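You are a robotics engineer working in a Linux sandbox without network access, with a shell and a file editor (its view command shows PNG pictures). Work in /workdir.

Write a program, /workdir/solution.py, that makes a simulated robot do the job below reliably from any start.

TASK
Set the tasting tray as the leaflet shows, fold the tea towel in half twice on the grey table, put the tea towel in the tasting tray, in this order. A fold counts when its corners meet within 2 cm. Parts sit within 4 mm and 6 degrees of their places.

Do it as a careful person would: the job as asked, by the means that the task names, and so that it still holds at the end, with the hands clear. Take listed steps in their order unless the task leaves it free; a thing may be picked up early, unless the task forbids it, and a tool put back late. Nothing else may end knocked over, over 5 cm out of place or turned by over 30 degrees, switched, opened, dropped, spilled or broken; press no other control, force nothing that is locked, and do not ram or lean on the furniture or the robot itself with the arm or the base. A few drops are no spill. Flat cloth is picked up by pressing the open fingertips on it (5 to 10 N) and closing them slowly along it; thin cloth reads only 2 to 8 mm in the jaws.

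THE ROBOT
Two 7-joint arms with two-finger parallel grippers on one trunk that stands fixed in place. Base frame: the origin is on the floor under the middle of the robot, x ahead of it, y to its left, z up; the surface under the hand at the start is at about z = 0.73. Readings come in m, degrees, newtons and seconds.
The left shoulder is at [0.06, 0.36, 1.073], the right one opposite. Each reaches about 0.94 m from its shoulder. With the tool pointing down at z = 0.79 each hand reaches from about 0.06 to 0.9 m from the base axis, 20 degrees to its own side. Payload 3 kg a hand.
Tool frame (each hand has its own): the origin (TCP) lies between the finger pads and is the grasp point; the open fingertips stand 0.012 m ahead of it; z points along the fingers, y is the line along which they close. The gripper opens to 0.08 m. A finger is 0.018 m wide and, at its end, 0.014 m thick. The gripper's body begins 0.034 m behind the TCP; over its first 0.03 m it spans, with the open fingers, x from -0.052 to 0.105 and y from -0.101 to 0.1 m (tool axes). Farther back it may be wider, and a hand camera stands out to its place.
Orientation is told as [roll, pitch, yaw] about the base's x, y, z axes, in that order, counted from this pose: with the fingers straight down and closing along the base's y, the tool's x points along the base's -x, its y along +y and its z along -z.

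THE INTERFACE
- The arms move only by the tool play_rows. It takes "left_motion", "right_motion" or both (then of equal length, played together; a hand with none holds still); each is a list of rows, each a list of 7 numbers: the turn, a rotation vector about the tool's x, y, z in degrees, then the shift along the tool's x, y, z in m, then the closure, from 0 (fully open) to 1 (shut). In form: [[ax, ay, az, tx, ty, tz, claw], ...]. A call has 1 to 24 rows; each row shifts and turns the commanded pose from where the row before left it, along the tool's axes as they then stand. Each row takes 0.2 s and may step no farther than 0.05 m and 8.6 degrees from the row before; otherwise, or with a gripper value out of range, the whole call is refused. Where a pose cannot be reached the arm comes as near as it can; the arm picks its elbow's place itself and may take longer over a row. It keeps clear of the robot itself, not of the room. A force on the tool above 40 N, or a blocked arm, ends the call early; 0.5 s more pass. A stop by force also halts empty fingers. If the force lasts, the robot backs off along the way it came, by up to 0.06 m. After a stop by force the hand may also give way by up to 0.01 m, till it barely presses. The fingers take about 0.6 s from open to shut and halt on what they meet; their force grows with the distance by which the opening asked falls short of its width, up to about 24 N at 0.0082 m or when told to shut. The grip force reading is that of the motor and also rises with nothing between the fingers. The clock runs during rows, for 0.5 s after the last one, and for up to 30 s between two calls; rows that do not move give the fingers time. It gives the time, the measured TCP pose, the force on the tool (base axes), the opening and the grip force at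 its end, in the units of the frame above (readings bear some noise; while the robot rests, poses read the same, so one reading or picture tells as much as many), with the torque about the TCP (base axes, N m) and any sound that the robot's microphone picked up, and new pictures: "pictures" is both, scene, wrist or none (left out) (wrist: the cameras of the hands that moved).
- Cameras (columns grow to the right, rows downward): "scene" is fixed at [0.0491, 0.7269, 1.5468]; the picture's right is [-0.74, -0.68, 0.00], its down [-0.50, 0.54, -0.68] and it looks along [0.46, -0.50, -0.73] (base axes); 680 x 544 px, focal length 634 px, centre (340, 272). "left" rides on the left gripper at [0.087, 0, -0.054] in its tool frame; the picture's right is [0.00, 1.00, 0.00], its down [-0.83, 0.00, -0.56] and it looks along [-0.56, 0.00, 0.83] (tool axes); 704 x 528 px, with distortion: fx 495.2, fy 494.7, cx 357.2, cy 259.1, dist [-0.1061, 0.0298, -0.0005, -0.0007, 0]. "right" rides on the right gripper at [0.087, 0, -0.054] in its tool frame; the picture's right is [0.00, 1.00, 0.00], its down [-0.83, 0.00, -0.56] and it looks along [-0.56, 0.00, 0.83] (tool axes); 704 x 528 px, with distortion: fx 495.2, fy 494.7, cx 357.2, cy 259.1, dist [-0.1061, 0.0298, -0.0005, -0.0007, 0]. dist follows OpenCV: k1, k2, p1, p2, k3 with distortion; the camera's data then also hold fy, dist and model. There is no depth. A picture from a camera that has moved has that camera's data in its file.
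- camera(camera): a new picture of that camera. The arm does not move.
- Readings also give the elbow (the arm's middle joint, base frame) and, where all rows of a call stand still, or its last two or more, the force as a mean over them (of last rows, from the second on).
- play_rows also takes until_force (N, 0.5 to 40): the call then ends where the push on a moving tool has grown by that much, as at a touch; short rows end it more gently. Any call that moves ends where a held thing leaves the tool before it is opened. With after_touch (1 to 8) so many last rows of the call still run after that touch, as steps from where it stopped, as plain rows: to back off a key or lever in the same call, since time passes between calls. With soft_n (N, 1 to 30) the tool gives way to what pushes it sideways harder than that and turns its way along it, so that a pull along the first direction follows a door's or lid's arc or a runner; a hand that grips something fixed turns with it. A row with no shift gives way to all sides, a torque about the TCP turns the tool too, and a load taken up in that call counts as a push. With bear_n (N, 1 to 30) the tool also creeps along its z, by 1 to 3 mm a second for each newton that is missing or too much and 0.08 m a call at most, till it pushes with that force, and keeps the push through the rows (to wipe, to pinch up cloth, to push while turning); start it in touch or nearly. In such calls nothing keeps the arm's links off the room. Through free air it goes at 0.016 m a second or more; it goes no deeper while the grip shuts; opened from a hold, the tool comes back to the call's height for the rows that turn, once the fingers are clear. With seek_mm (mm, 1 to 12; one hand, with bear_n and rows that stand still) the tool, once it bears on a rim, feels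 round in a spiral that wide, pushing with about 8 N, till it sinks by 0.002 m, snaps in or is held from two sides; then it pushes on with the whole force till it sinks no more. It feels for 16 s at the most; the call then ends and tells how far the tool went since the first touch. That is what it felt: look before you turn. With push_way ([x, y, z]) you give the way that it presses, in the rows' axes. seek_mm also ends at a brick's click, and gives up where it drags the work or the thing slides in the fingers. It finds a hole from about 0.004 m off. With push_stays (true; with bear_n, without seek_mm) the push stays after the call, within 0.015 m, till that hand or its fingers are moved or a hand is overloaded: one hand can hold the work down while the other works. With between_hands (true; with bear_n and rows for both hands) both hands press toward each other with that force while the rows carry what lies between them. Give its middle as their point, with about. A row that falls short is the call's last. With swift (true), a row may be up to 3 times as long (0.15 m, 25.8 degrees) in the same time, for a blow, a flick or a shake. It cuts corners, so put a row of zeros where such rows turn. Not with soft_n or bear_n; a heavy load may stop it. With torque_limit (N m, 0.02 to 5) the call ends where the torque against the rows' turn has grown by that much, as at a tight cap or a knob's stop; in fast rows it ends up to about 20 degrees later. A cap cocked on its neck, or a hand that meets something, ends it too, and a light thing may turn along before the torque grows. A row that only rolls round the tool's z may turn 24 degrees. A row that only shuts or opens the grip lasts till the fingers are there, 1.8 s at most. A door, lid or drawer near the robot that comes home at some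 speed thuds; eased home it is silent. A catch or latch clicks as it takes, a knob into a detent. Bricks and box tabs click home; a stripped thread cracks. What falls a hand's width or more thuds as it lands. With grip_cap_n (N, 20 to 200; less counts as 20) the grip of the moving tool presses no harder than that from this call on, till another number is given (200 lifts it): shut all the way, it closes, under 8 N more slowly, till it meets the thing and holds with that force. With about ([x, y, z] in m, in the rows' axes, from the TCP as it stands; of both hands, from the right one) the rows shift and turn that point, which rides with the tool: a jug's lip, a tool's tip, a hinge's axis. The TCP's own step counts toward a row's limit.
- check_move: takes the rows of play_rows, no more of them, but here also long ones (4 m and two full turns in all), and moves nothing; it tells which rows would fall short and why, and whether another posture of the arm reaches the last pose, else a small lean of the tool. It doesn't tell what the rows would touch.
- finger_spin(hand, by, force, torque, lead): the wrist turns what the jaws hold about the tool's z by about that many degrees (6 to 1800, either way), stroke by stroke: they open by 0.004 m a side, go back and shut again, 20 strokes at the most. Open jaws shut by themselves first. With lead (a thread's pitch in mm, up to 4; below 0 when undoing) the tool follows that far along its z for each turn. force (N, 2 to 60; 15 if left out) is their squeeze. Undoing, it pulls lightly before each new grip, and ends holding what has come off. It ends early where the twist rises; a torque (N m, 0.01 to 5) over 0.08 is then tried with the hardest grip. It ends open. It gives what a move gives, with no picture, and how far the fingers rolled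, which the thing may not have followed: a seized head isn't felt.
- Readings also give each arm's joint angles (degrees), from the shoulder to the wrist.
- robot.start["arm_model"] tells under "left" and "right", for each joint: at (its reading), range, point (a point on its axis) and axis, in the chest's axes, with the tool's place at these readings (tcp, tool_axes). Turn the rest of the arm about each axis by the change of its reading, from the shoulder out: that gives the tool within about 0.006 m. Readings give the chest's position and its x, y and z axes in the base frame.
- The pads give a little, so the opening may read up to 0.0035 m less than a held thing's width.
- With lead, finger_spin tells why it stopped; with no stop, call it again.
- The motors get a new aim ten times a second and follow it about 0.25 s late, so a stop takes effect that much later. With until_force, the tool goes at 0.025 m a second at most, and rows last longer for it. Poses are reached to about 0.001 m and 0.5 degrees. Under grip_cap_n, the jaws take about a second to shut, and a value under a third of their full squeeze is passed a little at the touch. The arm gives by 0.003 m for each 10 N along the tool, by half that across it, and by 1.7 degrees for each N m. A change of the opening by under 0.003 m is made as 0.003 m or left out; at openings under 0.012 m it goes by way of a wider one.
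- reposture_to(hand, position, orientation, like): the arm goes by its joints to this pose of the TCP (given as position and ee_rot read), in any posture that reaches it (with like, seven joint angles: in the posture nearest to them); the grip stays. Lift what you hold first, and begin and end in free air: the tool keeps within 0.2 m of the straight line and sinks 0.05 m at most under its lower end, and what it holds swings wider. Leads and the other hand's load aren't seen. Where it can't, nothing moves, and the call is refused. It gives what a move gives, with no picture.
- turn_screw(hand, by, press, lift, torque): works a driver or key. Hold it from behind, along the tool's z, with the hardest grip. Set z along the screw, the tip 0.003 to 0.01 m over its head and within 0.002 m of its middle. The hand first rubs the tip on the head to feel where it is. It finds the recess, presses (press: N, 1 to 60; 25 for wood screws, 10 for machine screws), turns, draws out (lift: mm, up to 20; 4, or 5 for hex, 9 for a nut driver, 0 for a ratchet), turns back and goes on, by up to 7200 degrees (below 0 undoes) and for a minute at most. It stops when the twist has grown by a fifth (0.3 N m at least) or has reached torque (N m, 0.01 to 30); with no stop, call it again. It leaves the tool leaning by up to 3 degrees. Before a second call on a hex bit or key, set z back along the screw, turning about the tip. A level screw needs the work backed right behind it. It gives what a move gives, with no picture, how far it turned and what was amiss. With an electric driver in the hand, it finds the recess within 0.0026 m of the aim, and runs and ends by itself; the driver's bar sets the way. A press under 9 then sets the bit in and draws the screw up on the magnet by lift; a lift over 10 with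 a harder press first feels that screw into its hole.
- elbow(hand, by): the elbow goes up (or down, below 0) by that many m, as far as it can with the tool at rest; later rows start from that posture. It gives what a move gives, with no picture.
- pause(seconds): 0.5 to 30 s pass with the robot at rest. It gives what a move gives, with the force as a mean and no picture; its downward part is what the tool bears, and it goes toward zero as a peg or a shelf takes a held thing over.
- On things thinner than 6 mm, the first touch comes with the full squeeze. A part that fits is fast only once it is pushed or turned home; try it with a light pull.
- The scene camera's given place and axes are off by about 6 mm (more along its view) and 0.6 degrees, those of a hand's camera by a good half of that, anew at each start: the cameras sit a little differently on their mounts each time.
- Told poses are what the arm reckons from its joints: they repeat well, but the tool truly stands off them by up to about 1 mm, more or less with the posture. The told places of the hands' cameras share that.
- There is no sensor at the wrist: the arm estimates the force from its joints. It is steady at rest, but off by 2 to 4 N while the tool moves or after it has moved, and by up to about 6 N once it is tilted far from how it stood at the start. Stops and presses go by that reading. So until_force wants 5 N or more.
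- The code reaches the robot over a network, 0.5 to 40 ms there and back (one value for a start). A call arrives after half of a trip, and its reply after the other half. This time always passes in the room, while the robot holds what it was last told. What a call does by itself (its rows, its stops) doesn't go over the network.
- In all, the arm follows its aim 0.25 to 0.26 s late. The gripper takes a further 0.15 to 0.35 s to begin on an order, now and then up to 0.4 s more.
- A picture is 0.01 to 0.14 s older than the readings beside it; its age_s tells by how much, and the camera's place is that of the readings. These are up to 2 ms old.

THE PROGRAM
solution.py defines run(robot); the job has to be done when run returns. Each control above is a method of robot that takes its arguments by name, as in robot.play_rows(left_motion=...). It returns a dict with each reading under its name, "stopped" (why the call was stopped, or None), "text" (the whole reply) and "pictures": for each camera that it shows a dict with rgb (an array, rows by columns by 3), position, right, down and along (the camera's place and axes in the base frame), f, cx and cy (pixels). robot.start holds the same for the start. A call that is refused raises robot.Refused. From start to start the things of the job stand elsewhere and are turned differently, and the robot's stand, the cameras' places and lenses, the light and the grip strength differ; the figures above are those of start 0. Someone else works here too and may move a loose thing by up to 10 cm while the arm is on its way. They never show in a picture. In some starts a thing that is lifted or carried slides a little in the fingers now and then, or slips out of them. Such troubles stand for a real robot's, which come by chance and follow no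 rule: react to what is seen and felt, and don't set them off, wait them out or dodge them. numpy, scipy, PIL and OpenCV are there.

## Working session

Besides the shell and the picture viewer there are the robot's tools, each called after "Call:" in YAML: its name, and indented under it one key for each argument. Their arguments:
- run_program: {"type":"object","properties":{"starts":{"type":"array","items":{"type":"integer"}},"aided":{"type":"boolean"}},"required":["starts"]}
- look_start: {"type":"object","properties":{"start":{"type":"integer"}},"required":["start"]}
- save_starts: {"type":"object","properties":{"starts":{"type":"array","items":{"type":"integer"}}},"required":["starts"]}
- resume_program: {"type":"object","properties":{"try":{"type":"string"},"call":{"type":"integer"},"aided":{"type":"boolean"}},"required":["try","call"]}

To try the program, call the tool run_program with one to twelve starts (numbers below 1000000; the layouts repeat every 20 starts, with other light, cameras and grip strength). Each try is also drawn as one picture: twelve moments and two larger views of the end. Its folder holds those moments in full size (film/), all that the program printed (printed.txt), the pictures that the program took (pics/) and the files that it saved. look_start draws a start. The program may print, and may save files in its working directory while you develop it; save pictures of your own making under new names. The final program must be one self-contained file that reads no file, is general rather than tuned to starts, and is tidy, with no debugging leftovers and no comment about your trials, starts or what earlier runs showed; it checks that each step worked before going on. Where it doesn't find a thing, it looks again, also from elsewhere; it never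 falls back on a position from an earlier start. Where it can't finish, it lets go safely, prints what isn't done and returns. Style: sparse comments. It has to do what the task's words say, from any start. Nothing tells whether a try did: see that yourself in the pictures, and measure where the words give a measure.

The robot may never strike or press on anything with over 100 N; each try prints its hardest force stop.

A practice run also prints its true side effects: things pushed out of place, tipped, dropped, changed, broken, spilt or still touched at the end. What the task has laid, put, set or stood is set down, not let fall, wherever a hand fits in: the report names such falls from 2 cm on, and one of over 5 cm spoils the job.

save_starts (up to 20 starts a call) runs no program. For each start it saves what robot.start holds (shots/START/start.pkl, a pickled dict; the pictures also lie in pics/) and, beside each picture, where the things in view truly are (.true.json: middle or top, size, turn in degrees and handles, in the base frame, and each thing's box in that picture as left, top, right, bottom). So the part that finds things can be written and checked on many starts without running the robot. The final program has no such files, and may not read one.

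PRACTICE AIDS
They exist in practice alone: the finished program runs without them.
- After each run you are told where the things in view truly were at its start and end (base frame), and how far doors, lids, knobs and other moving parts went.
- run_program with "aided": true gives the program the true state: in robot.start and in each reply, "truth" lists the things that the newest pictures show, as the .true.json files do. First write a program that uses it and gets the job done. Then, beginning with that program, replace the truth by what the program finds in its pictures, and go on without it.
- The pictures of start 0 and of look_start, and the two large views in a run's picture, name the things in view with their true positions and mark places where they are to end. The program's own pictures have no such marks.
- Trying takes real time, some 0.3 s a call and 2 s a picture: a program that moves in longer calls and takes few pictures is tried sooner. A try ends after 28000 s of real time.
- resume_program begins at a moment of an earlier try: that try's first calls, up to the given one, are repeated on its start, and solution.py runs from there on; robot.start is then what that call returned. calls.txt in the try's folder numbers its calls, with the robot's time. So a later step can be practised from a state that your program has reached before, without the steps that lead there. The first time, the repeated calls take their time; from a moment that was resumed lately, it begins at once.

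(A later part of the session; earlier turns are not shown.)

View /workdir/view/a.png

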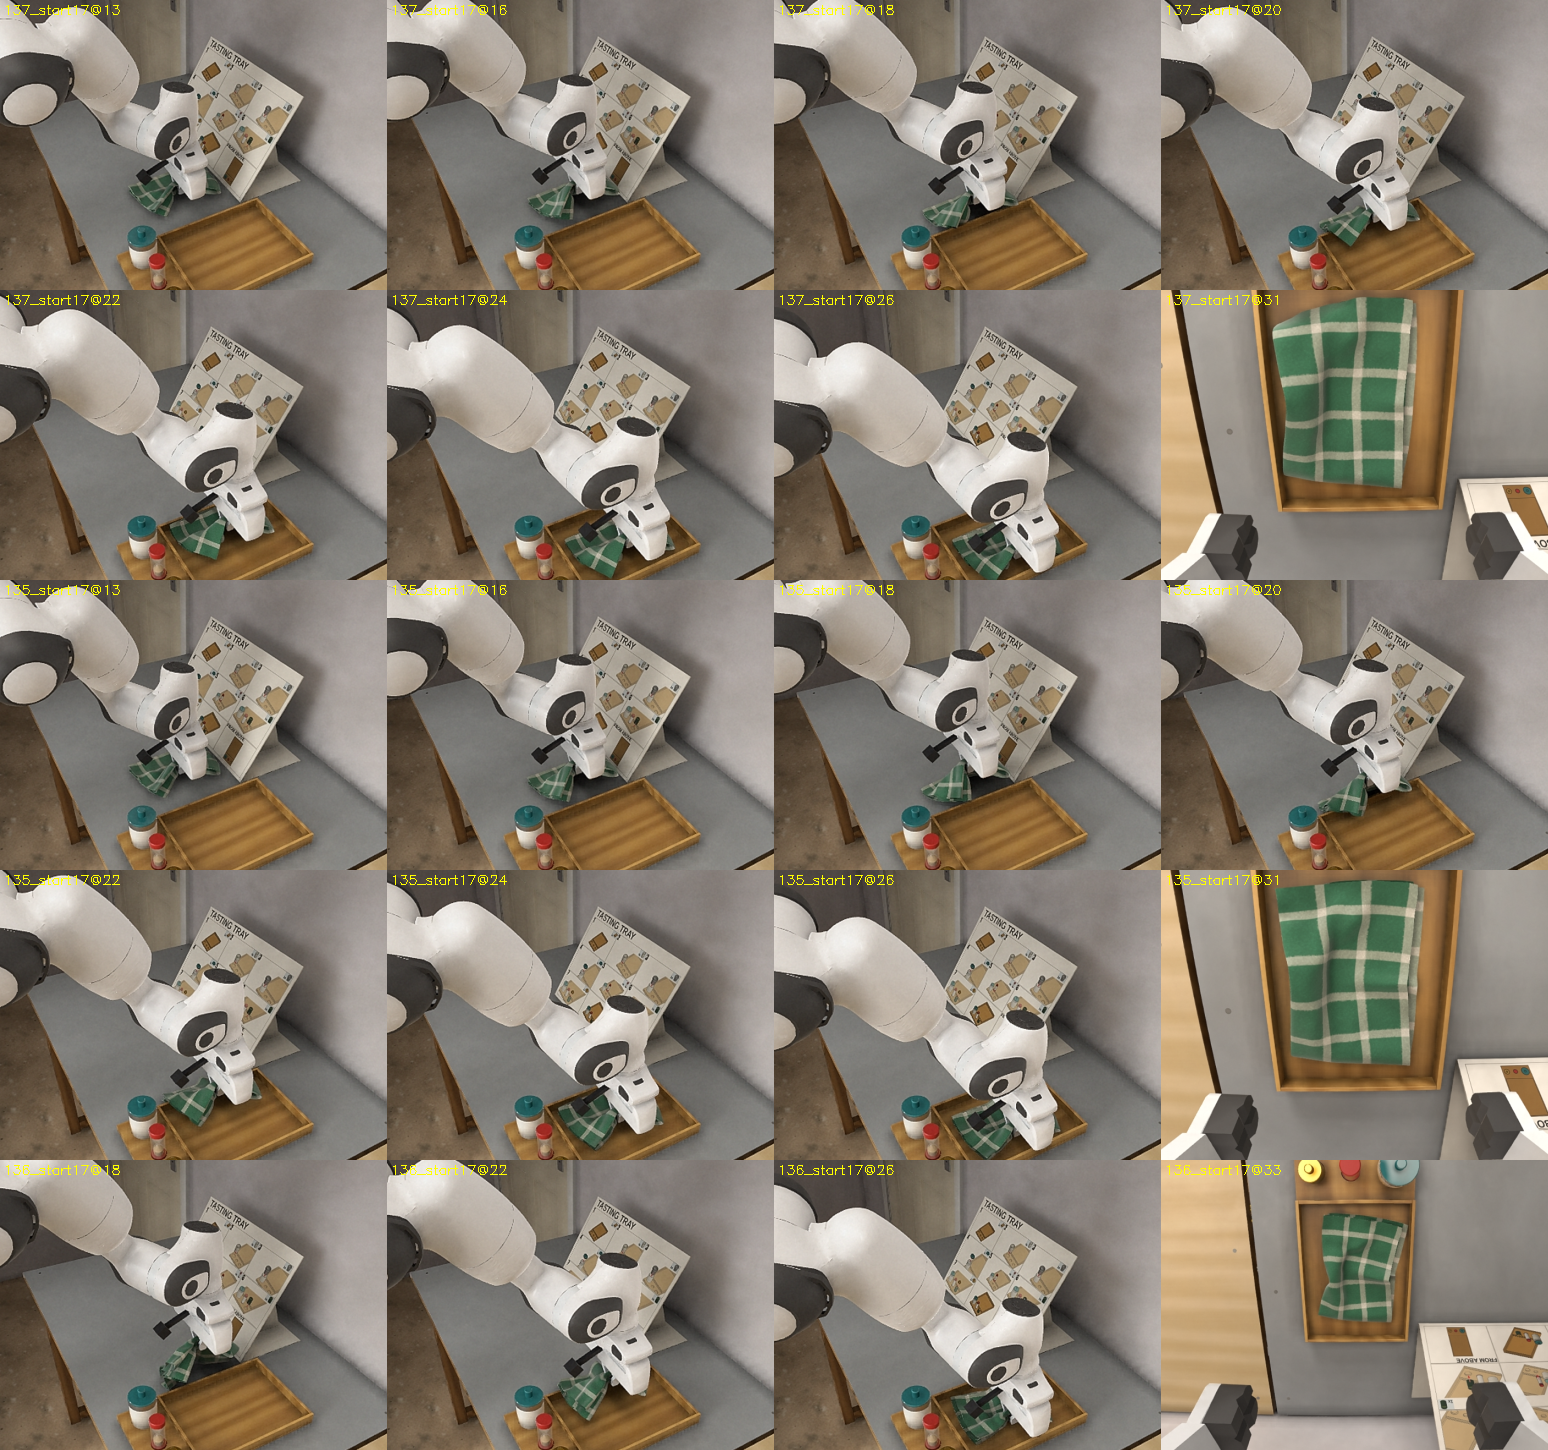

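```bash
cd /workdir; ls; wc -l src/*; cat src/60_towel.py
```

```text
__pycache__
bak
dev
f2
f3
f4
final.py
lg
mk
pics
pt
rs
runs
rx
s3
s4
see
sh
shots
show
solution.py
src
start0
t2
tl
v2
view
xb
xf
    85 src/00_head.py
   151 src/10_view.py
   272 src/20_parts.py
   103 src/25_fallen.py
   315 src/30_arms.py
   434 src/40_tray.py
   138 src/50_cloth.py
   618 src/60_towel.py
    47 src/70_main.py
  2163 total

# ---------------------------------------------------------------- folding the towel

# Axes to lean the hand about: any, the one that keeps both fingertips equally high, and the pinched ridge.
ANY, LEVEL, RIDGE = tuple(range(0, 360, 30)), (90, 270), (0, 180)
FACING = {"left": -90.0, "right": 90.0}
OVERHANG = 0.021
ASKEW = 0.01
# The second fold's way as (share of the run, height, roll), and the packet's as (left of the tray's middle, height).
FLIP = (((0.035, 0.04, -70), (0.15, 0.105, -48), (0.325, 0.148, -22), (0.5, 0.157, 0)),
        ((0.675, 0.14, 22), (0.87, 0.072, 42), (1, 0.04, 35)))
OVER_WALL = ((0.19, 0.06), (0.14, 0.063), (0.08, 0.058), (0.02, 0.052), (-0.015, 0.046), (-0.025, 0.026))


@dataclass
class Grip:
    xy: np.ndarray
    yaw: float
    opening: float = 0.05
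    still: tuple = (0.0, 0.0)
    dip: float = 0.0   # degrees by which the moving finger stands lower
    pitch: float = 0.0


def sides(corners):
    """Lengths of the left, far, right and near side."""
    return np.linalg.norm(np.roll(corners, -1, 0) - corners, axis=1)


def diagonals(corners):
    return np.linalg.norm(corners[:2] - corners[2:], axis=1)


def bisector(corners, k):
    return unit(unit(corners[k - 1] - corners[k]) + unit(corners[k - 3] - corners[k]))


def crease(corners):
    """(middle, heading, length) of the line that best folds the far corners onto the near ones."""
    spans = corners[1:3] - corners[::3]
    offset = (corners[0] + corners[1] - corners[2] - corners[3]) / 2
    turns = heading(offset) + np.arange(-10, 10, 0.1)
    turn = min(turns, key=lambda t: (offset @ way(t + 90)) ** 2 + np.mean((spans @ way(t)) ** 2))
    return corners.mean(0), turn, np.linalg.norm(offset)


def abreast(y, gap, places):
    """Points for both hands, side by side, at each (x, height)."""
    return {hand: [at(np.array([x, y]) + gap / 2 * OUTWARD[hand], z) for x, z in places] for hand in HANDS}


class TowelFolder:
    def __init__(self, bench):
        self.bench, self.arms = bench, bench.arms
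        self.folds = 0
        self.tips_tried = 0
        self.misses = 0
        self.spreads = 0
        self.turns = 0
        self.turned = False
        self.pulls = 0
        self.refolds = 0
        self.length = LONG
        self.lined_up = False
        self.place = bench.tray.spot(0.13, 0.5)

    # The free part of the table: from its near edge to the leaflet, and leftwards from the tray.
    @property
    def near(self):
        edge = self.bench.near_edge
        return edge[0] + edge[1] * (self.right + 0.3) if edge else self.bench.tray.row[0] - 0.093

    @property
    def far(self):
        feet = [self.bench.leaflet_x(self.right + y) for y in (0.05, 0.45)] if self.bench.leaflet else []
        return min(feet + [self.near + 0.42])

    @property
    def right(self):
        return max(self.bench.tray.spot(ahead, 0.105)[1] for ahead in (-0.04, 0.32))

    @property
    def lane(self):
        return float(np.clip(0.52, self.near + 0.17, self.far - 0.17))

    @property
    def flat_place(self):
        return np.array([self.near + np.clip(0.63 - self.near, 0.16, 0.17), self.centre_line(0.35)])

    def centre_line(self, room):
        """Where both arms work easily on something that needs this much room from the tray."""
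        return max(self.right + room, np.interp(self.near, (0.25, 0.47), (-0.02, 0.08)))

    def posture(self, hand, point, yaw, bearings=ANY, pitch=0.0):
        """(cost, axes) with the least lean that the arm needs here, about one of these axes."""
        body = hand_points(0.05)
        body = body[body[:, 2] < -0.03]
        best = (np.inf, None)
        for lean in range(0, 41 if bearings == LEVEL else 76, 5):
            if lean / 40 > best[0]:
                break
            for bearing in bearings if lean else (0,):
                axes = Rotation.from_rotvec(np.radians(lean) * np.r_[way(yaw + bearing), 0]).as_matrix() @ tool(yaw, pitch)
                effort = strain(hand, point, axes)
                cost = lean / (15 if bearings == LEVEL else 40) + effort ** 2 + 10 * max(0.0, effort - 0.7)
                if cost < best[0]:
                    points = body @ axes.T + point
                    over = points[points[:, 0] > self.near - 0.01, 2].min(initial=2) - TABLE
                    cost += 10 * ramp(min(self.bench.room(points), over), 0.01, -0.01)
                    best = min(best, (cost, axes), key=lambda b: b[0])
        return best

    def yaw(self, hand):
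        return heading(self.arms.axes(hand)[:, 1]) - 90

    def holding(self, hand):
        return self.arms.opening[hand] == 0 and 0.0008 < self.arms.width(hand) < 0.025

    def lead(self, paths, yaws, step=0.03, bearings=ANY, pitch=0.0):
        """Carry the towel along straight legs."""
        poses = {hand: [] for hand in paths}
        last = {hand: self.arms.point(hand) for hand in paths}
        for goals in zip(*paths.values()):
            count = int(max(np.linalg.norm(goal - last[hand]) for hand, goal in zip(paths, goals)) / 0.15) + 1
            for hand, goal in zip(paths, goals):
                points = np.linspace(last[hand], goal, count + 1)[1:]
                poses[hand] += [(p, self.posture(hand, p, yaws[hand], bearings, pitch)[1]) for p in points]
                last[hand] = goal
        self.carry(poses, step)

    def carry(self, poses, step):
        stopped = self.arms.follow(poses, step)
        if stopped or not all(map(self.holding, poses)):
            raise Trouble(f"the towel was not carried through ({stopped})")
        if any(np.linalg.norm(self.arms.point(hand) - path[-1][0]) > 0.02 for hand, path in poses.items()):
            raise Trouble("a hand fell short with the towel")

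    def press(self, hands, depth):
        """Feel down for the cloth and press on it; a stop ends the press of both hands, so both touch first."""
        arms = self.arms
        for hand in hands:
            if not arms.move(hand, at(arms.point(hand), 0.004), step=0.004, until_force=8):
                raise Trouble("the fingers did not reach the towel")
        arms.shift(hands, -depth * UP)
        note("   press", [(round((arms.point(h)[2] - TABLE) * 1e3, 1), round(arms.force(h)[2])) for h in hands])

    def work_fingers(self, openings, still):
        """Open or shut slowly while pressing; a stop by force halts the fingers, so go on after it."""
        if still is None:
            self.arms.grip_each(dict.fromkeys(openings, 0.018))
        for _ in range(3 if still else 0):
            stroke = max(abs(self.arms.width(hand) - opening) for hand, opening in openings.items())
            if stroke < 0.012 or not self.arms.grip_each(openings, int(stroke / 0.0037), still):
                break
            note("  halted", [self.arms.width(h) for h in openings])
        self.arms.grip_each(openings)

    def bite(self, depth, still, least):
        """Press, shut the fingers and lift a little; still tells for each hand which finger keeps its place."""
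        arms, hands = self.arms, list(still)
        self.press(hands, max(depth, min(0.0025 + 0.0012 * self.misses, 0.005)))
        self.work_fingers(dict.fromkeys(hands, 0.0), still if np.any(list(still.values())) else None)
        enough = all(self.holding(hand) and arms.width(hand) > least for hand in hands)
        if enough:
            arms.shift(hands, 0.02 * UP, 0.005)
        note("  pinched", [arms.width(h) for h in hands])
        if not (enough and all(map(self.holding, hands))):
            self.misses += 1
            self.let_go(hands)
            raise Trouble("the towel is not in the fingers")
        self.misses = 0

    def hover(self, grips, pile=0.025):
        """Bring the fingers just over the cloth; pile is how high it may lie there."""
        for hand, grip in grips.items():
            self.arms.opening[hand] = grip.opening
            axes = self.posture(hand, at(grip.xy, 0.013), grip.yaw, LEVEL, grip.pitch)[1]
            axes = Rotation.from_rotvec(np.r_[normal(grip.still), 0] * -grip.dip, degrees=True).as_matrix() @ axes
            self.bench.travel(hand, at(grip.xy, pile + 0.05), axes, step=0.048)
            self.arms.move(hand, at(grip.xy, pile + 0.015), axes, 0.02)

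    def pinch(self, grips, pile=0.025, depth=0.0025, least=0.0):
        self.hover(grips, pile)
        self.bite(depth, {hand: grip.still for hand, grip in grips.items()}, least)

    def tip_grip(self, hand, tip):
        """Across a narrow tip, else along one of its edges."""
        self.tips_tried += 1
        xy = tip.point + 0.02 * tip.inward
        turns = (0, 180) if tip.angle < 65 and self.tips_tried % 3 else (45, 135, -45, -135)
        yaw = min((wrap(heading(tip.inward) + turn) for turn in turns),
                  key=lambda y: self.posture(hand, at(xy, 0.013), y, LEVEL)[0] + abs(y - FACING[hand] / 2) / 200)
        note("  tip", hand, (tip.point * 1e3).round(), round(tip.angle), round(yaw))
        return {hand: Grip(xy, yaw)}

    def lift_off(self, hands):
        self.arms.follow({h: [(p, self.posture(h, p, self.yaw(h))[1])] for h in hands for p in [self.arms.point(h) + 0.07 * UP]}, 0.02)

    def let_go(self, hands):
        self.arms.grip(hands, 0.045)
        self.lift_off(hands)
        for hand in filter(self.snagged, hands):
            self.unhook(hand)

    def snagged(self, hand):
        """Whether green cloth hides one of the dark fingertips from the hand's camera."""
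        view, half = self.arms.look(hand), self.arms.width(hand) / 2
        pad = block((0.009, 0.009), (half + 0.002, half + 0.011), (-0.003, 0.009), 0.002)
        colours = [sample(view.rgb, view.project(carried(view.hand, pad * [1, side, 1]))) for side in (-1, 1)]
        return max((hues(rgb)[0] < -0.3).mean() for rgb in colours) > 0.5

    def unhook(self, hand):
        """Hold the towel's tail with the other hand and draw the finger out of the cloth."""
        arms, other = self.arms, other_hand(hand)
        end = at((self.lane, self.right + 0.33) + 0.19 * OUTWARD[hand], 0.1)
        arms.move(hand, end, self.posture(hand, end, FACING[hand])[1])
        tail = self.cloth_at(other, end[:2] - 0.25 * OUTWARD[hand], 0.46).farthest(end)
        self.pinch(self.tip_grip(other, tail), 0.035)
        arms.shift([hand], 0.4 * unit(end - arms.point(other) + 0.3 * UP), until_force=15)
        self.let_go([other])

    def cloth_at(self, hand, xy, distance, yaw=0.0):
        view = self.bench.look_at(hand, at(xy + 0.11 * distance * way(yaw)), distance, yaw)
        return Cloth(view, Grid.around(xy, 0.42, 0.001), self.bench.tray)

    def look(self):
        """The whole towel, with both hands clear of it."""
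        bench = self.bench
        elsewhere = [bench.tray.spot(*spot) for spot in ((0.13, 0.5), (0.18, 0.05), (0.2, 0.75), (0.0, 0.3), (0.35, 0.3))]
        for xy in [self.place] + elsewhere:
            for distance in ((0.52, 0.46, 0.34)[self.folds], 0.56, 0.62):
                hand, other = HANDS if xy[1] > self.right + 0.03 else HANDS[::-1]
                if dist(self.arms.point(other), PARK[other]) > 0.02:
                    bench.park(other)
                cloth = self.cloth_at(hand, xy, distance)
                if cloth.area < 0.004 or (cloth.middle > [self.far + 0.1, self.right + 0.85]).any():
                    break
                self.place = xy = cloth.middle
                if cloth.whole or distance > 0.6:
                    return cloth
        raise Trouble("the towel was not found")

    def fetch(self, cloth):
        """Bring the towel over from the tray's side."""
        self.bench.park("left")
        self.pinch({"right": Grip(cloth.deepest(), 90.0, 0.04)}, 0.06)
        above = at((self.lane, self.right + 0.3), 0.45)
        self.lead({"right": [at(self.arms.point("right"), 0.45), above, at(above, 0.07)]}, FACING)
        self.let_go(["right"])
        self.place = above[:2]

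    def trail(self, height):
        """Let the towel hang from the left hand and draw it over the table's edge; the tip of its tail is then a corner."""
        start = np.array([self.near, max(self.right + 0.14, -0.12)])
        held = self.arms.point("left")
        self.lead({"left": [at(held, 0.25), at((held[:2] + start) / 2, 0.48), at(start - [0.05, 0], 0.48), at(start - [0.05, 0], height - 0.06)]}, FACING, 0.04)
        self.arms.wait(0.5)
        rec(self, "hang")
        path = ((0.1, 0.02, height - 0.03), (0.32, 0.08, height), (0.31, 0.25, 0.75 * height), (0.29, 0.44, 0.06))
        self.lead({"left": [at(start + [x, y], z) for x, y, z in path]}, FACING, 0.03)
        self.place = start + [0.2, 0.26]
        return self.arms.point("left")

    def open_out(self, cloth):
        """Get hold of two opposite corners and lay the towel down as two triangles."""
        arms = self.arms
        if self.posture("left", at(cloth.deepest(), 0.013), -90, LEVEL)[0] > 4:
            return self.fetch(cloth)
        tip = cloth.farthest(cloth.middle + [0.05, 0])
        first = cloth.deepest() if self.folds else tip.point + 0.06 * tip.inward
        self.pinch({"left": Grip(first, min(heading(tip.inward), wrap(heading(tip.inward) + 180), key=lambda y: abs(y + 45)))}, 0.04)
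        self.refolds += self.folds > 0
        self.folds = self.spreads = self.turns = 0
        end = self.trail(0.27)
        for least in (0.39, 0.37, 0.3):
            self.let_go(["left"])
            tail = self.look().farthest(end)
            rec(self, "tail", tail=tail.point, length=dist(tail.point, end), angle=tail.angle)
            self.pinch(self.tip_grip("left", tail), 0.035)
            end = self.trail(0.36)
            tail = self.cloth_at("right", self.place - [0.04, 0.18], 0.46, 20).farthest(end)
            rec(self, "tail", tail=tail.point, length=dist(tail.point, end), angle=tail.angle)
            if dist(tail.point, end) > least:
                break
            self.bench.park("right")
        else:
            raise Trouble("the towel does not hang out")
        self.pinch(self.tip_grip("right", tail), 0.035)
        gap = dist(*map(arms.point, HANDS))
        y, end = self.centre_line(0.37), np.clip(0.36, self.near + 0.05, self.far - 0.29)
        self.lead({hand: [arms.point(hand) + 0.08 * UP] for hand in HANDS}, {hand: self.yaw(hand) for hand in HANDS})
        self.lead(abreast(y - 0.03, gap, [(self.lane, 0.35)]), FACING)
        gap = self.tauten(0.485)
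        rec(self, "diagonal", gap=gap)
        gap -= 0.008 + 0.3 * max(0.0, gap - LONG)
        self.lead(abreast(y, gap, [(self.far - 0.03, 0.32)] + self.downhill(end, 0.025)), FACING)
        self.let_go(HANDS)
        self.place = np.array([end + 0.12, y])
< truncated lines 340-393 >
...inch.
        self.lead(abreast(y, gap, [(self.near + end - x, z) for x, z in ((0, 0.034), (0.008, 0.019), (0, 0.019))]), FACING, 0.008, LEVEL)
        rec(self, "laid")
        self.press(HANDS, 0.002)
        self.work_fingers(dict.fromkeys(HANDS, 0.036), dict.fromkeys(HANDS, (-1.0, 0.0)))
        self.lift_off(HANDS)

    def turn_over(self, corners):
        """Hang the towel from its near corners, so that the far side falls open, and lay it flat, the other face up."""
        arms, grips = self.arms, {}
        for hand, k, other in (("left", 0, 3), ("right", 3, 0)):
            along = unit(corners[other] - corners[k])
            inward = normal(along) * np.sign(normal(along)[0])
            inside = max(0.015, self.near + 0.015 - corners[k][0]) + 0.003 * self.misses
            grips[hand] = Grip(corners[k] + (0.013 + 0.004 * self.misses) * along + inside * inward, heading(along))
        self.pinch(grips)
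        self.turns, self.turned = self.turns + 1, True
        y, gap = self.hang_out(inward, 0.265, 0.035)
        self.lead(abreast(y, gap, [(self.near + 0.275, 0.022)]), FACING, 0.008, LEVEL)
        # The nearer finger sweeps the held border outward.
        arms.grip_each(dict.fromkeys(HANDS, 0.025), 4, dict.fromkeys(HANDS, (1.0, 0.0)))
        arms.follow({h: [(arms.point(h) + [x, 0, -0.005], arms.axes(h)) for x in (0, 0.06)] for h in HANDS}, 0.008)
        self.lift_off(HANDS)

    def draw_apart(self, corners, moves):
        """Press on two corners and move each by so much; that takes out pleats, waves and shear."""
        arms = self.arms
        self.pulls += 1
        ends = dict(zip(HANDS, sorted(moves, key=(1, 0, 3, 2).index)))
        spots = {hand: corners[k] + 0.036 * bisector(corners, k) for hand, k in ends.items()}
        grips = {hand: Grip(spots[hand], FACING[hand], 0.01) for hand in sorted(HANDS, key=lambda h: spots[h][0])}
        if dist(*spots.values()) < SHORT:
            nearer = next(iter(grips))
            grips[nearer] = Grip(spots[nearer], FACING[nearer] / 2, 0.01, pitch=-15)
        self.hover(grips)
        self.press(HANDS, 0.003)
        arms.follow({h: [(arms.point(h) + np.r_[moves[k], 0], arms.axes(h))] for h, k in ends.items()}, 0.0025, bear_n=12)
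        rec(self, "pulled", moves=list(moves.values()))
        note("  pulled", {k: (m * 1e3).round() for k, m in moves.items()}, [arms.force(h) for h in HANDS])
        self.lift_off(HANDS)
        self.bench.step_aside("right")

    def stretch(self, corners, k):
        """Draw the side that follows this corner to its full length."""
        start, end, beyond, before = np.roll(corners, -k, 0)
        along, pull = unit(beyond - before), (SHORT, LONG)[k % 2] - dist(start, end) + 0.01
        back = np.clip((pull + (start + end - before - beyond) @ along) / 2, 0, pull)
        self.draw_apart(corners, {k: -back * along, (k + 1) % 4: (pull - back) * along})

    def square_up(self, corners):
        """Draw out the shorter diagonal, and bring the towel to its place with it."""
        lengths, middle = diagonals(corners), corners.mean(0)
        k = lengths.argmin()
        pull = unit(corners[k] - middle) * (np.ptp(lengths) / 4 + 0.004)
        shift = np.clip(self.flat_place - middle, -0.03, 0.03)
        self.draw_apart(corners, {k: shift + pull, k + 2: shift - pull})

    def slide(self, hand, xy, yaw, goals):
        """Press the open fingers on the cloth and slide it through these (xy, yaw)."""
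        arms = self.arms
        arms.opening[hand] = 0.08
        self.bench.travel(hand, at(xy, 0.07), tool(yaw), step=0.048)
        arms.move(hand, at(xy, 0.035), tool(yaw), 0.02)
        self.press([hand], 0.001)
        height = arms.point(hand)[2] - TABLE
        arms.follow({hand: [(at(p, height), tool(turned)) for p, turned in goals]}, 0.012)
        note("   slid", arms.force(hand))
        arms.shift([hand], 0.07 * UP, 0.02)

    def draw(self, y, gap, places, step=0.02):
        """Carry the fold through each (x from the table's edge, height, lean), leaning as nearly so as the arms allow."""
        poses = {hand: [] for hand in HANDS}
        for x, height, wish in places:
            points = {hand: path[0] for hand, path in abreast(y, gap, [(self.near + x, height)]).items()}

            def axes(hand, lean):
                return Rotation.from_euler("y", lean, degrees=True).as_matrix() @ tool(FACING[hand])

            def cost(lean):
                return abs(lean - wish) / 100 + 20 * ramp(max(strain(h, points[h], axes(h, lean)) for h in HANDS), 0.7, 3)

            lean = min(range(-20, 60), key=cost)
            for hand in HANDS:
                poses[hand].append((points[hand], axes(hand, lean)))
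        self.carry(poses, step)

    def fold_lengthwise(self, corners):
        """Pinch a ridge between the near and the far half, let both hang, and lay them down one on the other."""
        arms, half, lean = self.arms, SHORT / 2, 55
        middle, turn, length = crease(corners)
        self.pinch({hand: Grip(middle - (length / 2 - 0.007) * way(yaw), yaw, 0.045)
                    for hand, yaw in (("left", turn - 180), ("right", turn))}, 0.02, 0.004)
        rec(self, "held")
        self.folds = 1
        gap, y = dist(*map(arms.point, HANDS)) + 0.001, self.centre_line(0.42)
        self.draw(middle[1], gap, [(middle[0] - self.near, half + 0.045, 0)])
        rec(self, "hung")
        self.draw(y, gap, [(-0.04, half + 0.045, 0), (-0.04, half - 0.035, lean)], 0.03)
        self.draw(y, gap, [(0.03, half * 0.58, lean), (half * 0.62, 0.08, lean), (half - 0.015, 0.08, lean)])
        self.draw(y, gap, [(half + 0.025, 0.06, 0.8 * lean), (half + 0.045, 0.04, 0.58 * lean)], 0.01)
        rec(self, "laid")
        self.place = np.array([self.near + 0.045 + half / 2, y])
        arms.grip(HANDS, 0.03)
        arms.shift(HANDS, np.array([0.025, 0, 0]), 0.005)
        arms.shift(HANDS, 0.05 * UP, 0.02)

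    def beyond_end(self, xy):
        return xy[1] - np.polyval(self.bench.left_end[::-1], xy[0])

    def overhang(self, corners):
        """How far the strip stands out over the table's end; it droops there, so go by its other end."""
        left, right = corners[:2].mean(0), corners[2:].mean(0)
        if self.beyond_end(left) < -0.01:
            self.length = dist(left, right)
        return self.beyond_end(right + self.length * unit(left - right))

    def push_out(self, corners):
        """Slide the strip by its leading end until it stands out a little over the table's end."""
        along = unit(corners[0] + corners[1] - corners[2] - corners[3])
        xy, shift = corners[:2].mean(0) - 0.06 * along, OVERHANG - self.overhang(corners)
        if shift < 0:
            xy, shift = corners[2:].mean(0) + 0.06 * along, shift - 0.05
        self.slide("left", xy, heading(along) - 180, [(xy + shift * along, heading(along) - 180)])
        self.place = corners.mean(0) + shift * along

    def fold_across(self, corners):
        """Take the strip's overhanging end flat between the fingers and turn it over onto the other end."""
        arms = self.arms
        along = unit(corners[0] + corners[1] - corners[2] - corners[3])
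        edge = corners[0] - 0.06 * normal(along)
        start = edge + (0.0145 - self.beyond_end(edge)) * along
        length = self.length - 2 * (self.overhang(corners) - 0.0145) - 0.01

        def pose(run, height, roll):
            # The upper half is laid a little askew; drawing the packet into the tray shifts it back.
            askew = max(run, 0) / length * ASKEW
            return at(start - run * along + askew * normal(along), height), spin(heading(along) - 90) @ tool(0, 0, roll)

        arms.untangle("left")
        arms.opening["left"] = 0.07
        for poses, step in (([pose(-0.06, 0.2, -40), pose(-0.07, 0.005, -80)], 0.04), ([pose(0.0035, 0.005, -80)], 0.02)):
            if arms.follow({"left": poses}, step) or np.linalg.norm(arms.point("left") - poses[-1][0]) > 0.006:
                raise Trouble("the hand did not reach the table's end")
        arms.opening["left"] = 0.02
        arms.move("left", *pose(0, 0.005, -80))
        arms.grip(["left"], 0.0)
        rec(self, "clamped")
        for leg in FLIP:
            self.carry({"left": [pose(share * length, height, roll) for share, height, roll in leg]}, 0.018)
        self.folds, self.lined_up, self.place = 2, False, (corners[:2].mean(0) + 3 * corners[2:].mean(0)) / 4
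        arms.grip(["left"], 0.036)
        arms.follow({"left": [pose(length + 0.03, 0.045, 35), pose(length + 0.05, 0.1, 35)]}, 0.008)

    def line_up(self, corners):
        """Slide the packet beside the tray, with its first fold towards the tray."""
        self.bench.park("left")
        self.bench.find_tray()
        tray, middle = self.bench.tray, corners.mean(0)
        facing = heading(corners[1] + corners[2] - corners[0] - corners[3]) + 90 * (not self.lined_up)
        self.place, self.lined_up = tray.spot(0.17, 0.24), True
        self.slide("right", middle, facing, [((middle + self.place) / 2 + [0, 0.02], tray.yaw), (self.place, tray.yaw)])

    def put_in_tray(self, corners):
        """Take the packet by its last fold and draw it over the tray's side."""
        arms, tray = self.arms, self.bench.tray
        onward = unit(corners[2] + corners[3] - corners[0] - corners[1])
        self.bench.park("left")
        xy = 0.46 * corners[2] + 0.54 * corners[3] - 0.029 * onward
        # A thinner bite than this holds the upper half only.
        self.pinch({"right": Grip(xy, heading(onward) + 90, 0.078, -onward, 1.5)}, depth=0.005, least=0.0035 * (self.misses < 2))
        rec(self, "held")
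        self.place = tray.spot(0.185, 0)
        self.lead({"right": [at(tray.spot(0.173, left), height) for left, height in OVER_WALL]}, {"right": tray.yaw}, 0.015)
        arms.grip(["right"], 0.025)
        arms.shift(["right"], np.r_[0.012 * way(tray.yaw - 90), 0.006], 0.006)
        arms.shift(["right"], 0.07 * UP, 0.02)

    def is_rectangle(self, cloth, corners, width, length, slack, ragged):
        turn = heading(corners[0] + corners[1] - corners[2] - corners[3]) - 90
        return (cloth.whole and abs(turn) < 20 and cloth.raggedness(corners) < ragged
                and np.abs(sides(corners) - [width, length] * 2).max() < slack)

    def layers_meet(self, corners):
        """Layers that do not meet make the outline too wide or too long."""
        most = (SHORT / 2 + 0.008, LONG + 0.015) if self.folds == 1 else (SHORT / 2 + 0.0135, LONG / 2 + 0.01)
        return self.refolds > 1 or (sides(corners) < most * 2).all()

    def flatten(self, cloth, corners):
        """Every corner is pressed flat by a spread, so spread, turn over and spread again before folding."""
        lack = [SHORT, LONG] * 2 - sides(corners)
        neat = self.turns and self.is_rectangle(cloth, corners, SHORT, LONG, 0.025, 0.025)
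        smooth = max(cloth.raggedness(corners), lack.max() - 0.003) < 0.0085 + 0.004 * max(0, self.turns - 2)
        if cloth.area > 0.09:
            self.folds = 0
        if neat and self.turned and self.misses < 3:
            self.spread(cloth, corners[1:3], normal(unit(corners[1] - corners[2])))
        elif neat and lack.max() > 0.007 and self.pulls < 3:
            self.stretch(corners, lack.argmax())
        elif neat and smooth:
            if (np.ptp(diagonals(corners)) > 0.007 or dist(corners.mean(0), self.flat_place) > 0.025) and self.pulls < 6:
                self.square_up(corners)
            else:
                self.fold_lengthwise(corners)
        elif (self.spreads and self.turns < 5 and self.misses < 5 and cloth.whole and cloth.area > 0.09
              and abs(lack[3]) < 0.07 and abs(heading(corners[0] - corners[3]) - 90) < 25):
            self.turn_over(corners)
        elif not self.folds and self.spreads < 3 and self.misses < 3 and cloth.area > 0.055 and (edge := cloth.long_edge()):
            self.spread(cloth, *edge)
        else:
            self.open_out(cloth)

    def step(self):
        """Look, and do what the towel's shape calls for; returns whether it lies folded in the tray."""
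        cloth = self.look()
        corners = cloth.corners()
        note("LOOK", self.folds, "s%dt%d" % (self.spreads, self.turns), "area %.4f" % cloth.area, cloth.whole, (sides(corners) * 1e3).round(), (diagonals(corners) * 1e3).round(), "rag %.0f" % (cloth.raggedness(corners) * 1e3), spy(self, False))
        rec(self, "look", False, corners=corners, folds=self.folds, area=cloth.area, rag=cloth.raggedness(corners))
        if self.folds == 2 and self.bench.tray.gap(cloth.outline).max() < 0.01 and cloth.area > 0.024:
            return True
        if self.folds == 2 and self.lined_up and self.is_rectangle(cloth, corners, LONG / 2, SHORT / 2, 0.05, 0.04):
            if self.bench.tray.gap(corners).min() > 0.04:
                self.put_in_tray(corners)
            else:
                self.line_up(corners)
        elif (self.folds == 2 and self.is_rectangle(cloth, corners, SHORT / 2, LONG / 2, 0.05, 0.04)
              and (self.lined_up or self.layers_meet(corners))):
            self.line_up(corners)
        elif self.folds == 1 and self.is_rectangle(cloth, corners, SHORT / 2, LONG, 0.04, 0.04) and self.layers_meet(corners):
            if not self.bench.left_end:
                self.bench.find_table_end(self.near + 0.2)
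            if abs(self.overhang(corners) - OVERHANG) > 0.005:
                self.push_out(corners)
            else:
                self.fold_across(corners)
        else:
            self.flatten(cloth, corners)
        return False

    def recover(self):
        """Lower what is held onto the table and get the hands clear."""
        arms = self.arms
        held = [hand for hand in HANDS if self.holding(hand)]
        for hand in HANDS:
            if hand not in held:
                if arms.point(hand)[2] < TABLE + 0.1:
                    self.let_go([hand])
                arms.move(hand, arms.point(hand) + np.r_[0.12 * OUTWARD[hand], 0.05])
        if held:
            middle = np.mean([arms.point(hand) for hand in held], axis=0)
            self.place = np.array([self.lane, np.clip(middle[1], self.right + 0.27, self.right + 0.45)])
            if middle[2] > TABLE + 0.1 or middle[0] < self.near + 0.1:
                places = {hand: arms.point(hand)[:2] + self.place - middle[:2] for hand in held}
                for height in (max(middle[2] - TABLE, 0.3), 0.06):
                    arms.follow({h: [(p, self.posture(h, p, self.yaw(h))[1])] for h in held for p in [at(places[h], height)]}, 0.03)
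            self.let_go(held)
        for hand in HANDS:
            arms.untangle(hand)

    def run(self):
        for _ in range(40):
            try:
                if self.step():
                    return
            except Trouble as trouble:
                note("TROUBLE", trouble)
                self.recover()
        raise Trouble("the towel could not be folded")
```

```bash
cd /workdir; sed -n 338,396p src/60_towel.py; cat src/70_main.py; cat src/25_fallen.py
```

```text
        rec(self, "hung")
        self.over_edge(y, gap, SHORT, FACING, end, height)
        return y, gap

    def spread(self, cloth, ends, side):
        """Hang the towel from its far long edge and lay it flat, the same face up."""
        right, left = sorted(ends, key=lambda p: p[1])
        along = unit(left - right)
        grips = {"left": self.edge_grip(cloth, left, -along, side), "right": self.edge_grip(cloth, right, along, side)}
        self.pinch(grips)
        self.spreads, self.turned = self.spreads + 1, False
        rec(self, "edge", grips={h: [g.xy, g.yaw, g.opening] for h, g in grips.items()})
        end = self.flat_place[0] - self.near + 0.105
        y, gap = self.hang_out(side, end, 0.045)
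        # A step back on the way down turns the pinched border outward; opening under pressure then undoes the pinch.
        self.lead(abreast(y, gap, [(self.near + end - x, z) for x, z in ((0, 0.034), (0.008, 0.019), (0, 0.019))]), FACING, 0.008, LEVEL)
        rec(self, "laid")
        self.press(HANDS, 0.002)
        self.work_fingers(dict.fromkeys(HANDS, 0.036), dict.fromkeys(HANDS, (-1.0, 0.0)))
        self.lift_off(HANDS)

    def turn_over(self, corners):
        """Hang the towel from its near corners, so that the far side falls open, and lay it flat, the other face up."""
        arms, grips = self.arms, {}
        for hand, k, other in (("left", 0, 3), ("right", 3, 0)):
            along = unit(corners[other] - corners[k])
            inward = normal(along) * np.sign(normal(along)[0])
            inside = max(0.015, self.near + 0.015 - corners[k][0]) + 0.003 * self.misses
            grips[hand] = Grip(corners[k] + (0.013 + 0.004 * self.misses) * along + inside * inward, heading(along))
        self.pinch(grips)
        self.turns, self.turned = self.turns + 1, True
        y, gap = self.hang_out(inward, 0.265, 0.035)
        self.lead(abreast(y, gap, [(self.near + 0.275, 0.022)]), FACING, 0.008, LEVEL)
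        # The nearer finger sweeps the held border outward.
        arms.grip_each(dict.fromkeys(HANDS, 0.025), 4, dict.fromkeys(HANDS, (1.0, 0.0)))
        arms.follow({h: [(arms.point(h) + [x, 0, -0.005], arms.axes(h)) for x in (0, 0.06)] for h in HANDS}, 0.008)
        self.lift_off(HANDS)

    def draw_apart(self, corners, moves):
        """Press on two corners and move each by so much; that takes out pleats, waves and shear."""
        arms = self.arms
        self.pulls += 1
        ends = dict(zip(HANDS, sorted(moves, key=(1, 0, 3, 2).index)))
        spots = {hand: corners[k] + 0.036 * bisector(corners, k) for hand, k in ends.items()}
        grips = {hand: Grip(spots[hand], FACING[hand], 0.01) for hand in sorted(HANDS, key=lambda h: spots[h][0])}
        if dist(*spots.values()) < SHORT:
            nearer = next(iter(grips))
            grips[nearer] = Grip(spots[nearer], FACING[nearer] / 2, 0.01, pitch=-15)
        self.hover(grips)
        self.press(HANDS, 0.003)
        arms.follow({h: [(arms.point(h) + np.r_[moves[k], 0], arms.axes(h))] for h, k in ends.items()}, 0.0025, bear_n=12)
        rec(self, "pulled", moves=list(moves.values()))
        note("  pulled", {k: (m * 1e3).round() for k, m in moves.items()}, [arms.force(h) for h in HANDS])
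        self.lift_off(HANDS)
        self.bench.step_aside("right")

    def stretch(self, corners, k):
        """Draw the side that follows this corner to its full length."""
        start, end, beyond, before = np.roll(corners, -k, 0)


# ---------------------------------------------------------------- the job

def persist(step, recover, tries=3):
    for _ in range(tries - 1):
        try:
            return step()
        except Trouble as trouble:
            note("TROUBLE", trouble)
            recover()
    return step()


def get_bearings(bench, setter):
    bench.park("left")
    bench.calibrate_right()
    setter.survey(CUP)
    bench.calibrate_left()


def withdraw(bench, worker):
    """Set down what is held and get both hands clear."""
    for step in (worker.recover, lambda: bench.park("left"), lambda: bench.park("right")):
        with suppress(Trouble):
            step()


def run(robot):
    bench = Bench(robot)
    worker = setter = TraySetter(bench)
    undone = ["the tray is not set", "the towel is not folded and in the tray"]
    try:
        persist(lambda: get_bearings(bench, setter), setter.recover)
        persist(setter.run, setter.recover)
        undone.pop(0)
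        note("TRAYDONE")
        worker = TowelFolder(bench)
        persist(worker.run, worker.recover, 2)
        worker, undone = setter, ["the tray is no longer set"]
        bench.park("left")
        persist(setter.run, setter.recover)
        bench.park("right")
    except Exception as trouble:
        note("GAVE UP", repr(trouble))
        withdraw(bench, worker)
        print(f"Not done: {'; '.join(undone)} ({trouble}).")
# ---------------------------------------------------------------- parts that have tipped over

# (height, radius) from the foot up.
PROFILES = {CUP: ((0, 0.0258), (0.066, 0.0296)),
            BASKET: ((0, 0.0208), (0.0405, 0.0235), (0.0405, 0.0296), (0.055, 0.0296)),
            TIMER: ((0, 0.0157), (0.012, 0.0157), (0.072, 0.0157), (0.084, 0.0157)),
            CADDY: ((0, 0.0193), (0.046, 0.0195))}


def units(vectors):
    return vectors / (np.linalg.norm(vectors, axis=-1, keepdims=True) + 1e-9)


def contour(part, middles, axes, eye):
    """For each pose, the points and steps of the part's outline; a step is nil where the eye cannot see it."""
    profile = np.array(PROFILES[part]) - [part.height / 2, 0]
    sight = units(eye - middles)
    side = units(np.cross(axes, sight))
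    basis = np.stack([np.cross(side, axes), side, axes], 1)
    facing = (axes * sight).sum(1)[:, None]
    angle = np.radians(np.arange(15, 360, 30))
    radial, around = (np.c_[np.cos(angle + turn), np.sin(angle + turn), 0 * angle] for turn in (0, np.pi / 2))
    near = radial[:, 0] > 0
    circles = [(*circle, near | (end * facing > 0.1)) for circle, end in zip(profile, [-1, *[0] * (len(profile) - 2), 1])]
    circles += [(profile[-1, 0], radius, (facing > 0.2) | (near < 0)) for _, radius in part.face[1:]]
    pieces = [(radial * radius + UP * height, around * radius * np.pi / 6, shown) for height, radius, shown in circles]
    for low, high in zip(profile, profile[1:]):
        count = int(np.ceil((high[0] - low[0]) / 0.012))
        for k, sign in np.ndindex(count, 2):
            point, step = (np.array([[0, (-1) ** sign * r, h]]) for h, r in (low + (high - low) * (k + 0.5) / count, (high - low) / count))
            pieces.append((point, step, np.abs(facing) < 0.95))
    points, steps, shown = (np.concatenate(some, axis) for some, axis in zip(zip(*pieces), (0, 0, 1)))
    return middles[:, None] + points @ basis, steps @ basis * shown[..., None]


def edge_planes(view, blurring):
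    """Twelve pictures, one above the other, of the edges that run at 0, 15, 30 ... degrees."""
    a, b = edge_field(view.log, view.free > 0, 0.6)
    planes = [np.maximum(a * np.cos(turn) - b * np.sin(turn), 0) ** 2 for turn in np.radians(np.arange(0, 360, 30))]
    return np.vstack([blur(cv2.dilate(plane, disc(round(blurring))), 0.3 + blurring / 2) for plane in np.float32(planes)])


def pose_scores(part, views, planes, middles, axes):
    """How well each pose's outline runs along edges, over the views that show it."""
    total, length = 0.0, 0.0
    for view, edges in zip(views, planes):
        points, steps = contour(part, middles, axes, view.place)
        uv = view.project(points)
        u, v = np.moveaxis(view.project(points + 0.1 * steps) - uv, -1, 0)
        weight = np.hypot(u, v) * sample(view.free, uv) * np.linalg.norm(view.place - middles, axis=1)[:, None] / view.focal[0]
        uv[..., 1] += np.round(np.degrees(np.arctan2(v, u)) / 15) % 12 * len(view.free)
        total, length = total + (sample(edges, uv) * weight).sum(1), length + weight.sum(1)
    return total / (length + 0.015)


def lowest(part, axes):
    """How far the part reaches below its middle."""
    rise = axes[..., 2]
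    return np.max([r * np.sqrt(np.maximum(1 - rise ** 2, 0)) - (h - part.height / 2) * rise for h, r in PROFILES[part]], axis=0)


def search_pose(views, part, xy, reach):
    """(score, middle, axis) of the part near this place: random poses, of which the best are varied ever more finely."""
    views = [view for view in views if view.sees(at(xy, 0.025))][:4]
    if len(views) < 2:
        return 0.0, at(xy), UP
    random = np.random.default_rng(0)
    axes = units(random.normal(size=(12000, 3)))
    middles = np.c_[xy[:2] + random.uniform(-reach, reach, (len(axes), 2)),
                    TABLE + lowest(part, axes) + random.exponential(0.004, len(axes))]
    for spread, keep in ((0.003, 300), (0.002, 100), (0.0012, 40), (0.0007, 20), (0.0004, 10), (0.0004, 1)):
        planes = [edge_planes(view, 0.8 * spread * view.focal[0] / np.linalg.norm(view.place - at(xy))) for view in views]
        scores = pose_scores(part, views, planes, middles, axes)
        best = np.argsort(-scores)[:keep]
        picks = np.resize(best, 6 * keep + 500)
        noise = random.normal(size=(2, len(picks), 3)) * spread
        noise[:, :keep] = 0
        axes, middles = units(axes[picks] + 2 * noise[0] / part.height), middles[picks] + noise[1]
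        axes, middles = np.r_[axes, -axes], np.r_[middles, middles]
        middles[:, 2] = np.maximum(middles[:, 2], TABLE + lowest(part, axes) - 0.002)
    return float(scores.max()), middles[0], axes[0]


def sand_down(views, middle, axis):
    """The timer's ends are alike, but the sand lies in the lower bulb."""
    ends = middle + np.outer([-0.019, 0.019], axis)
    lower, upper = np.median([sample(blur(view.rgb, 3), view.project(ends)) @ [1, 0, -1] for view in views], axis=0)
    return axis if lower > upper else -axis


def stray_spots(views, part, grid, count):
    """Small patches in the part's colour that are rich in edges in all views, best first."""
    marks = []
    for view in views:
        rgb, valid = view.chart(grid, 0.025)
        busy = np.hypot(*edge_field(np.log(blur(rgb, 0.8) + 8), valid, 0.8)) ** 2 * part.colour(*hues(blur(rgb, 1)))
        mark = ring_mean(busy, 0, 0.035, grid.cell) - ring_mean(busy, 0.05, 0.07, grid.cell)
        marks.append(np.ma.array(mark, mask=ring_mean(valid, 0, 0.03, grid.cell) < 0.9))
    marks = np.ma.array(marks)
    score = np.ma.median(marks, 0).filled(0) * (marks.count(0) > 1)
    return [grid.xy(index) for value, index in peaks(score, 0.03 / grid.cell, count) if value > 0]
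```

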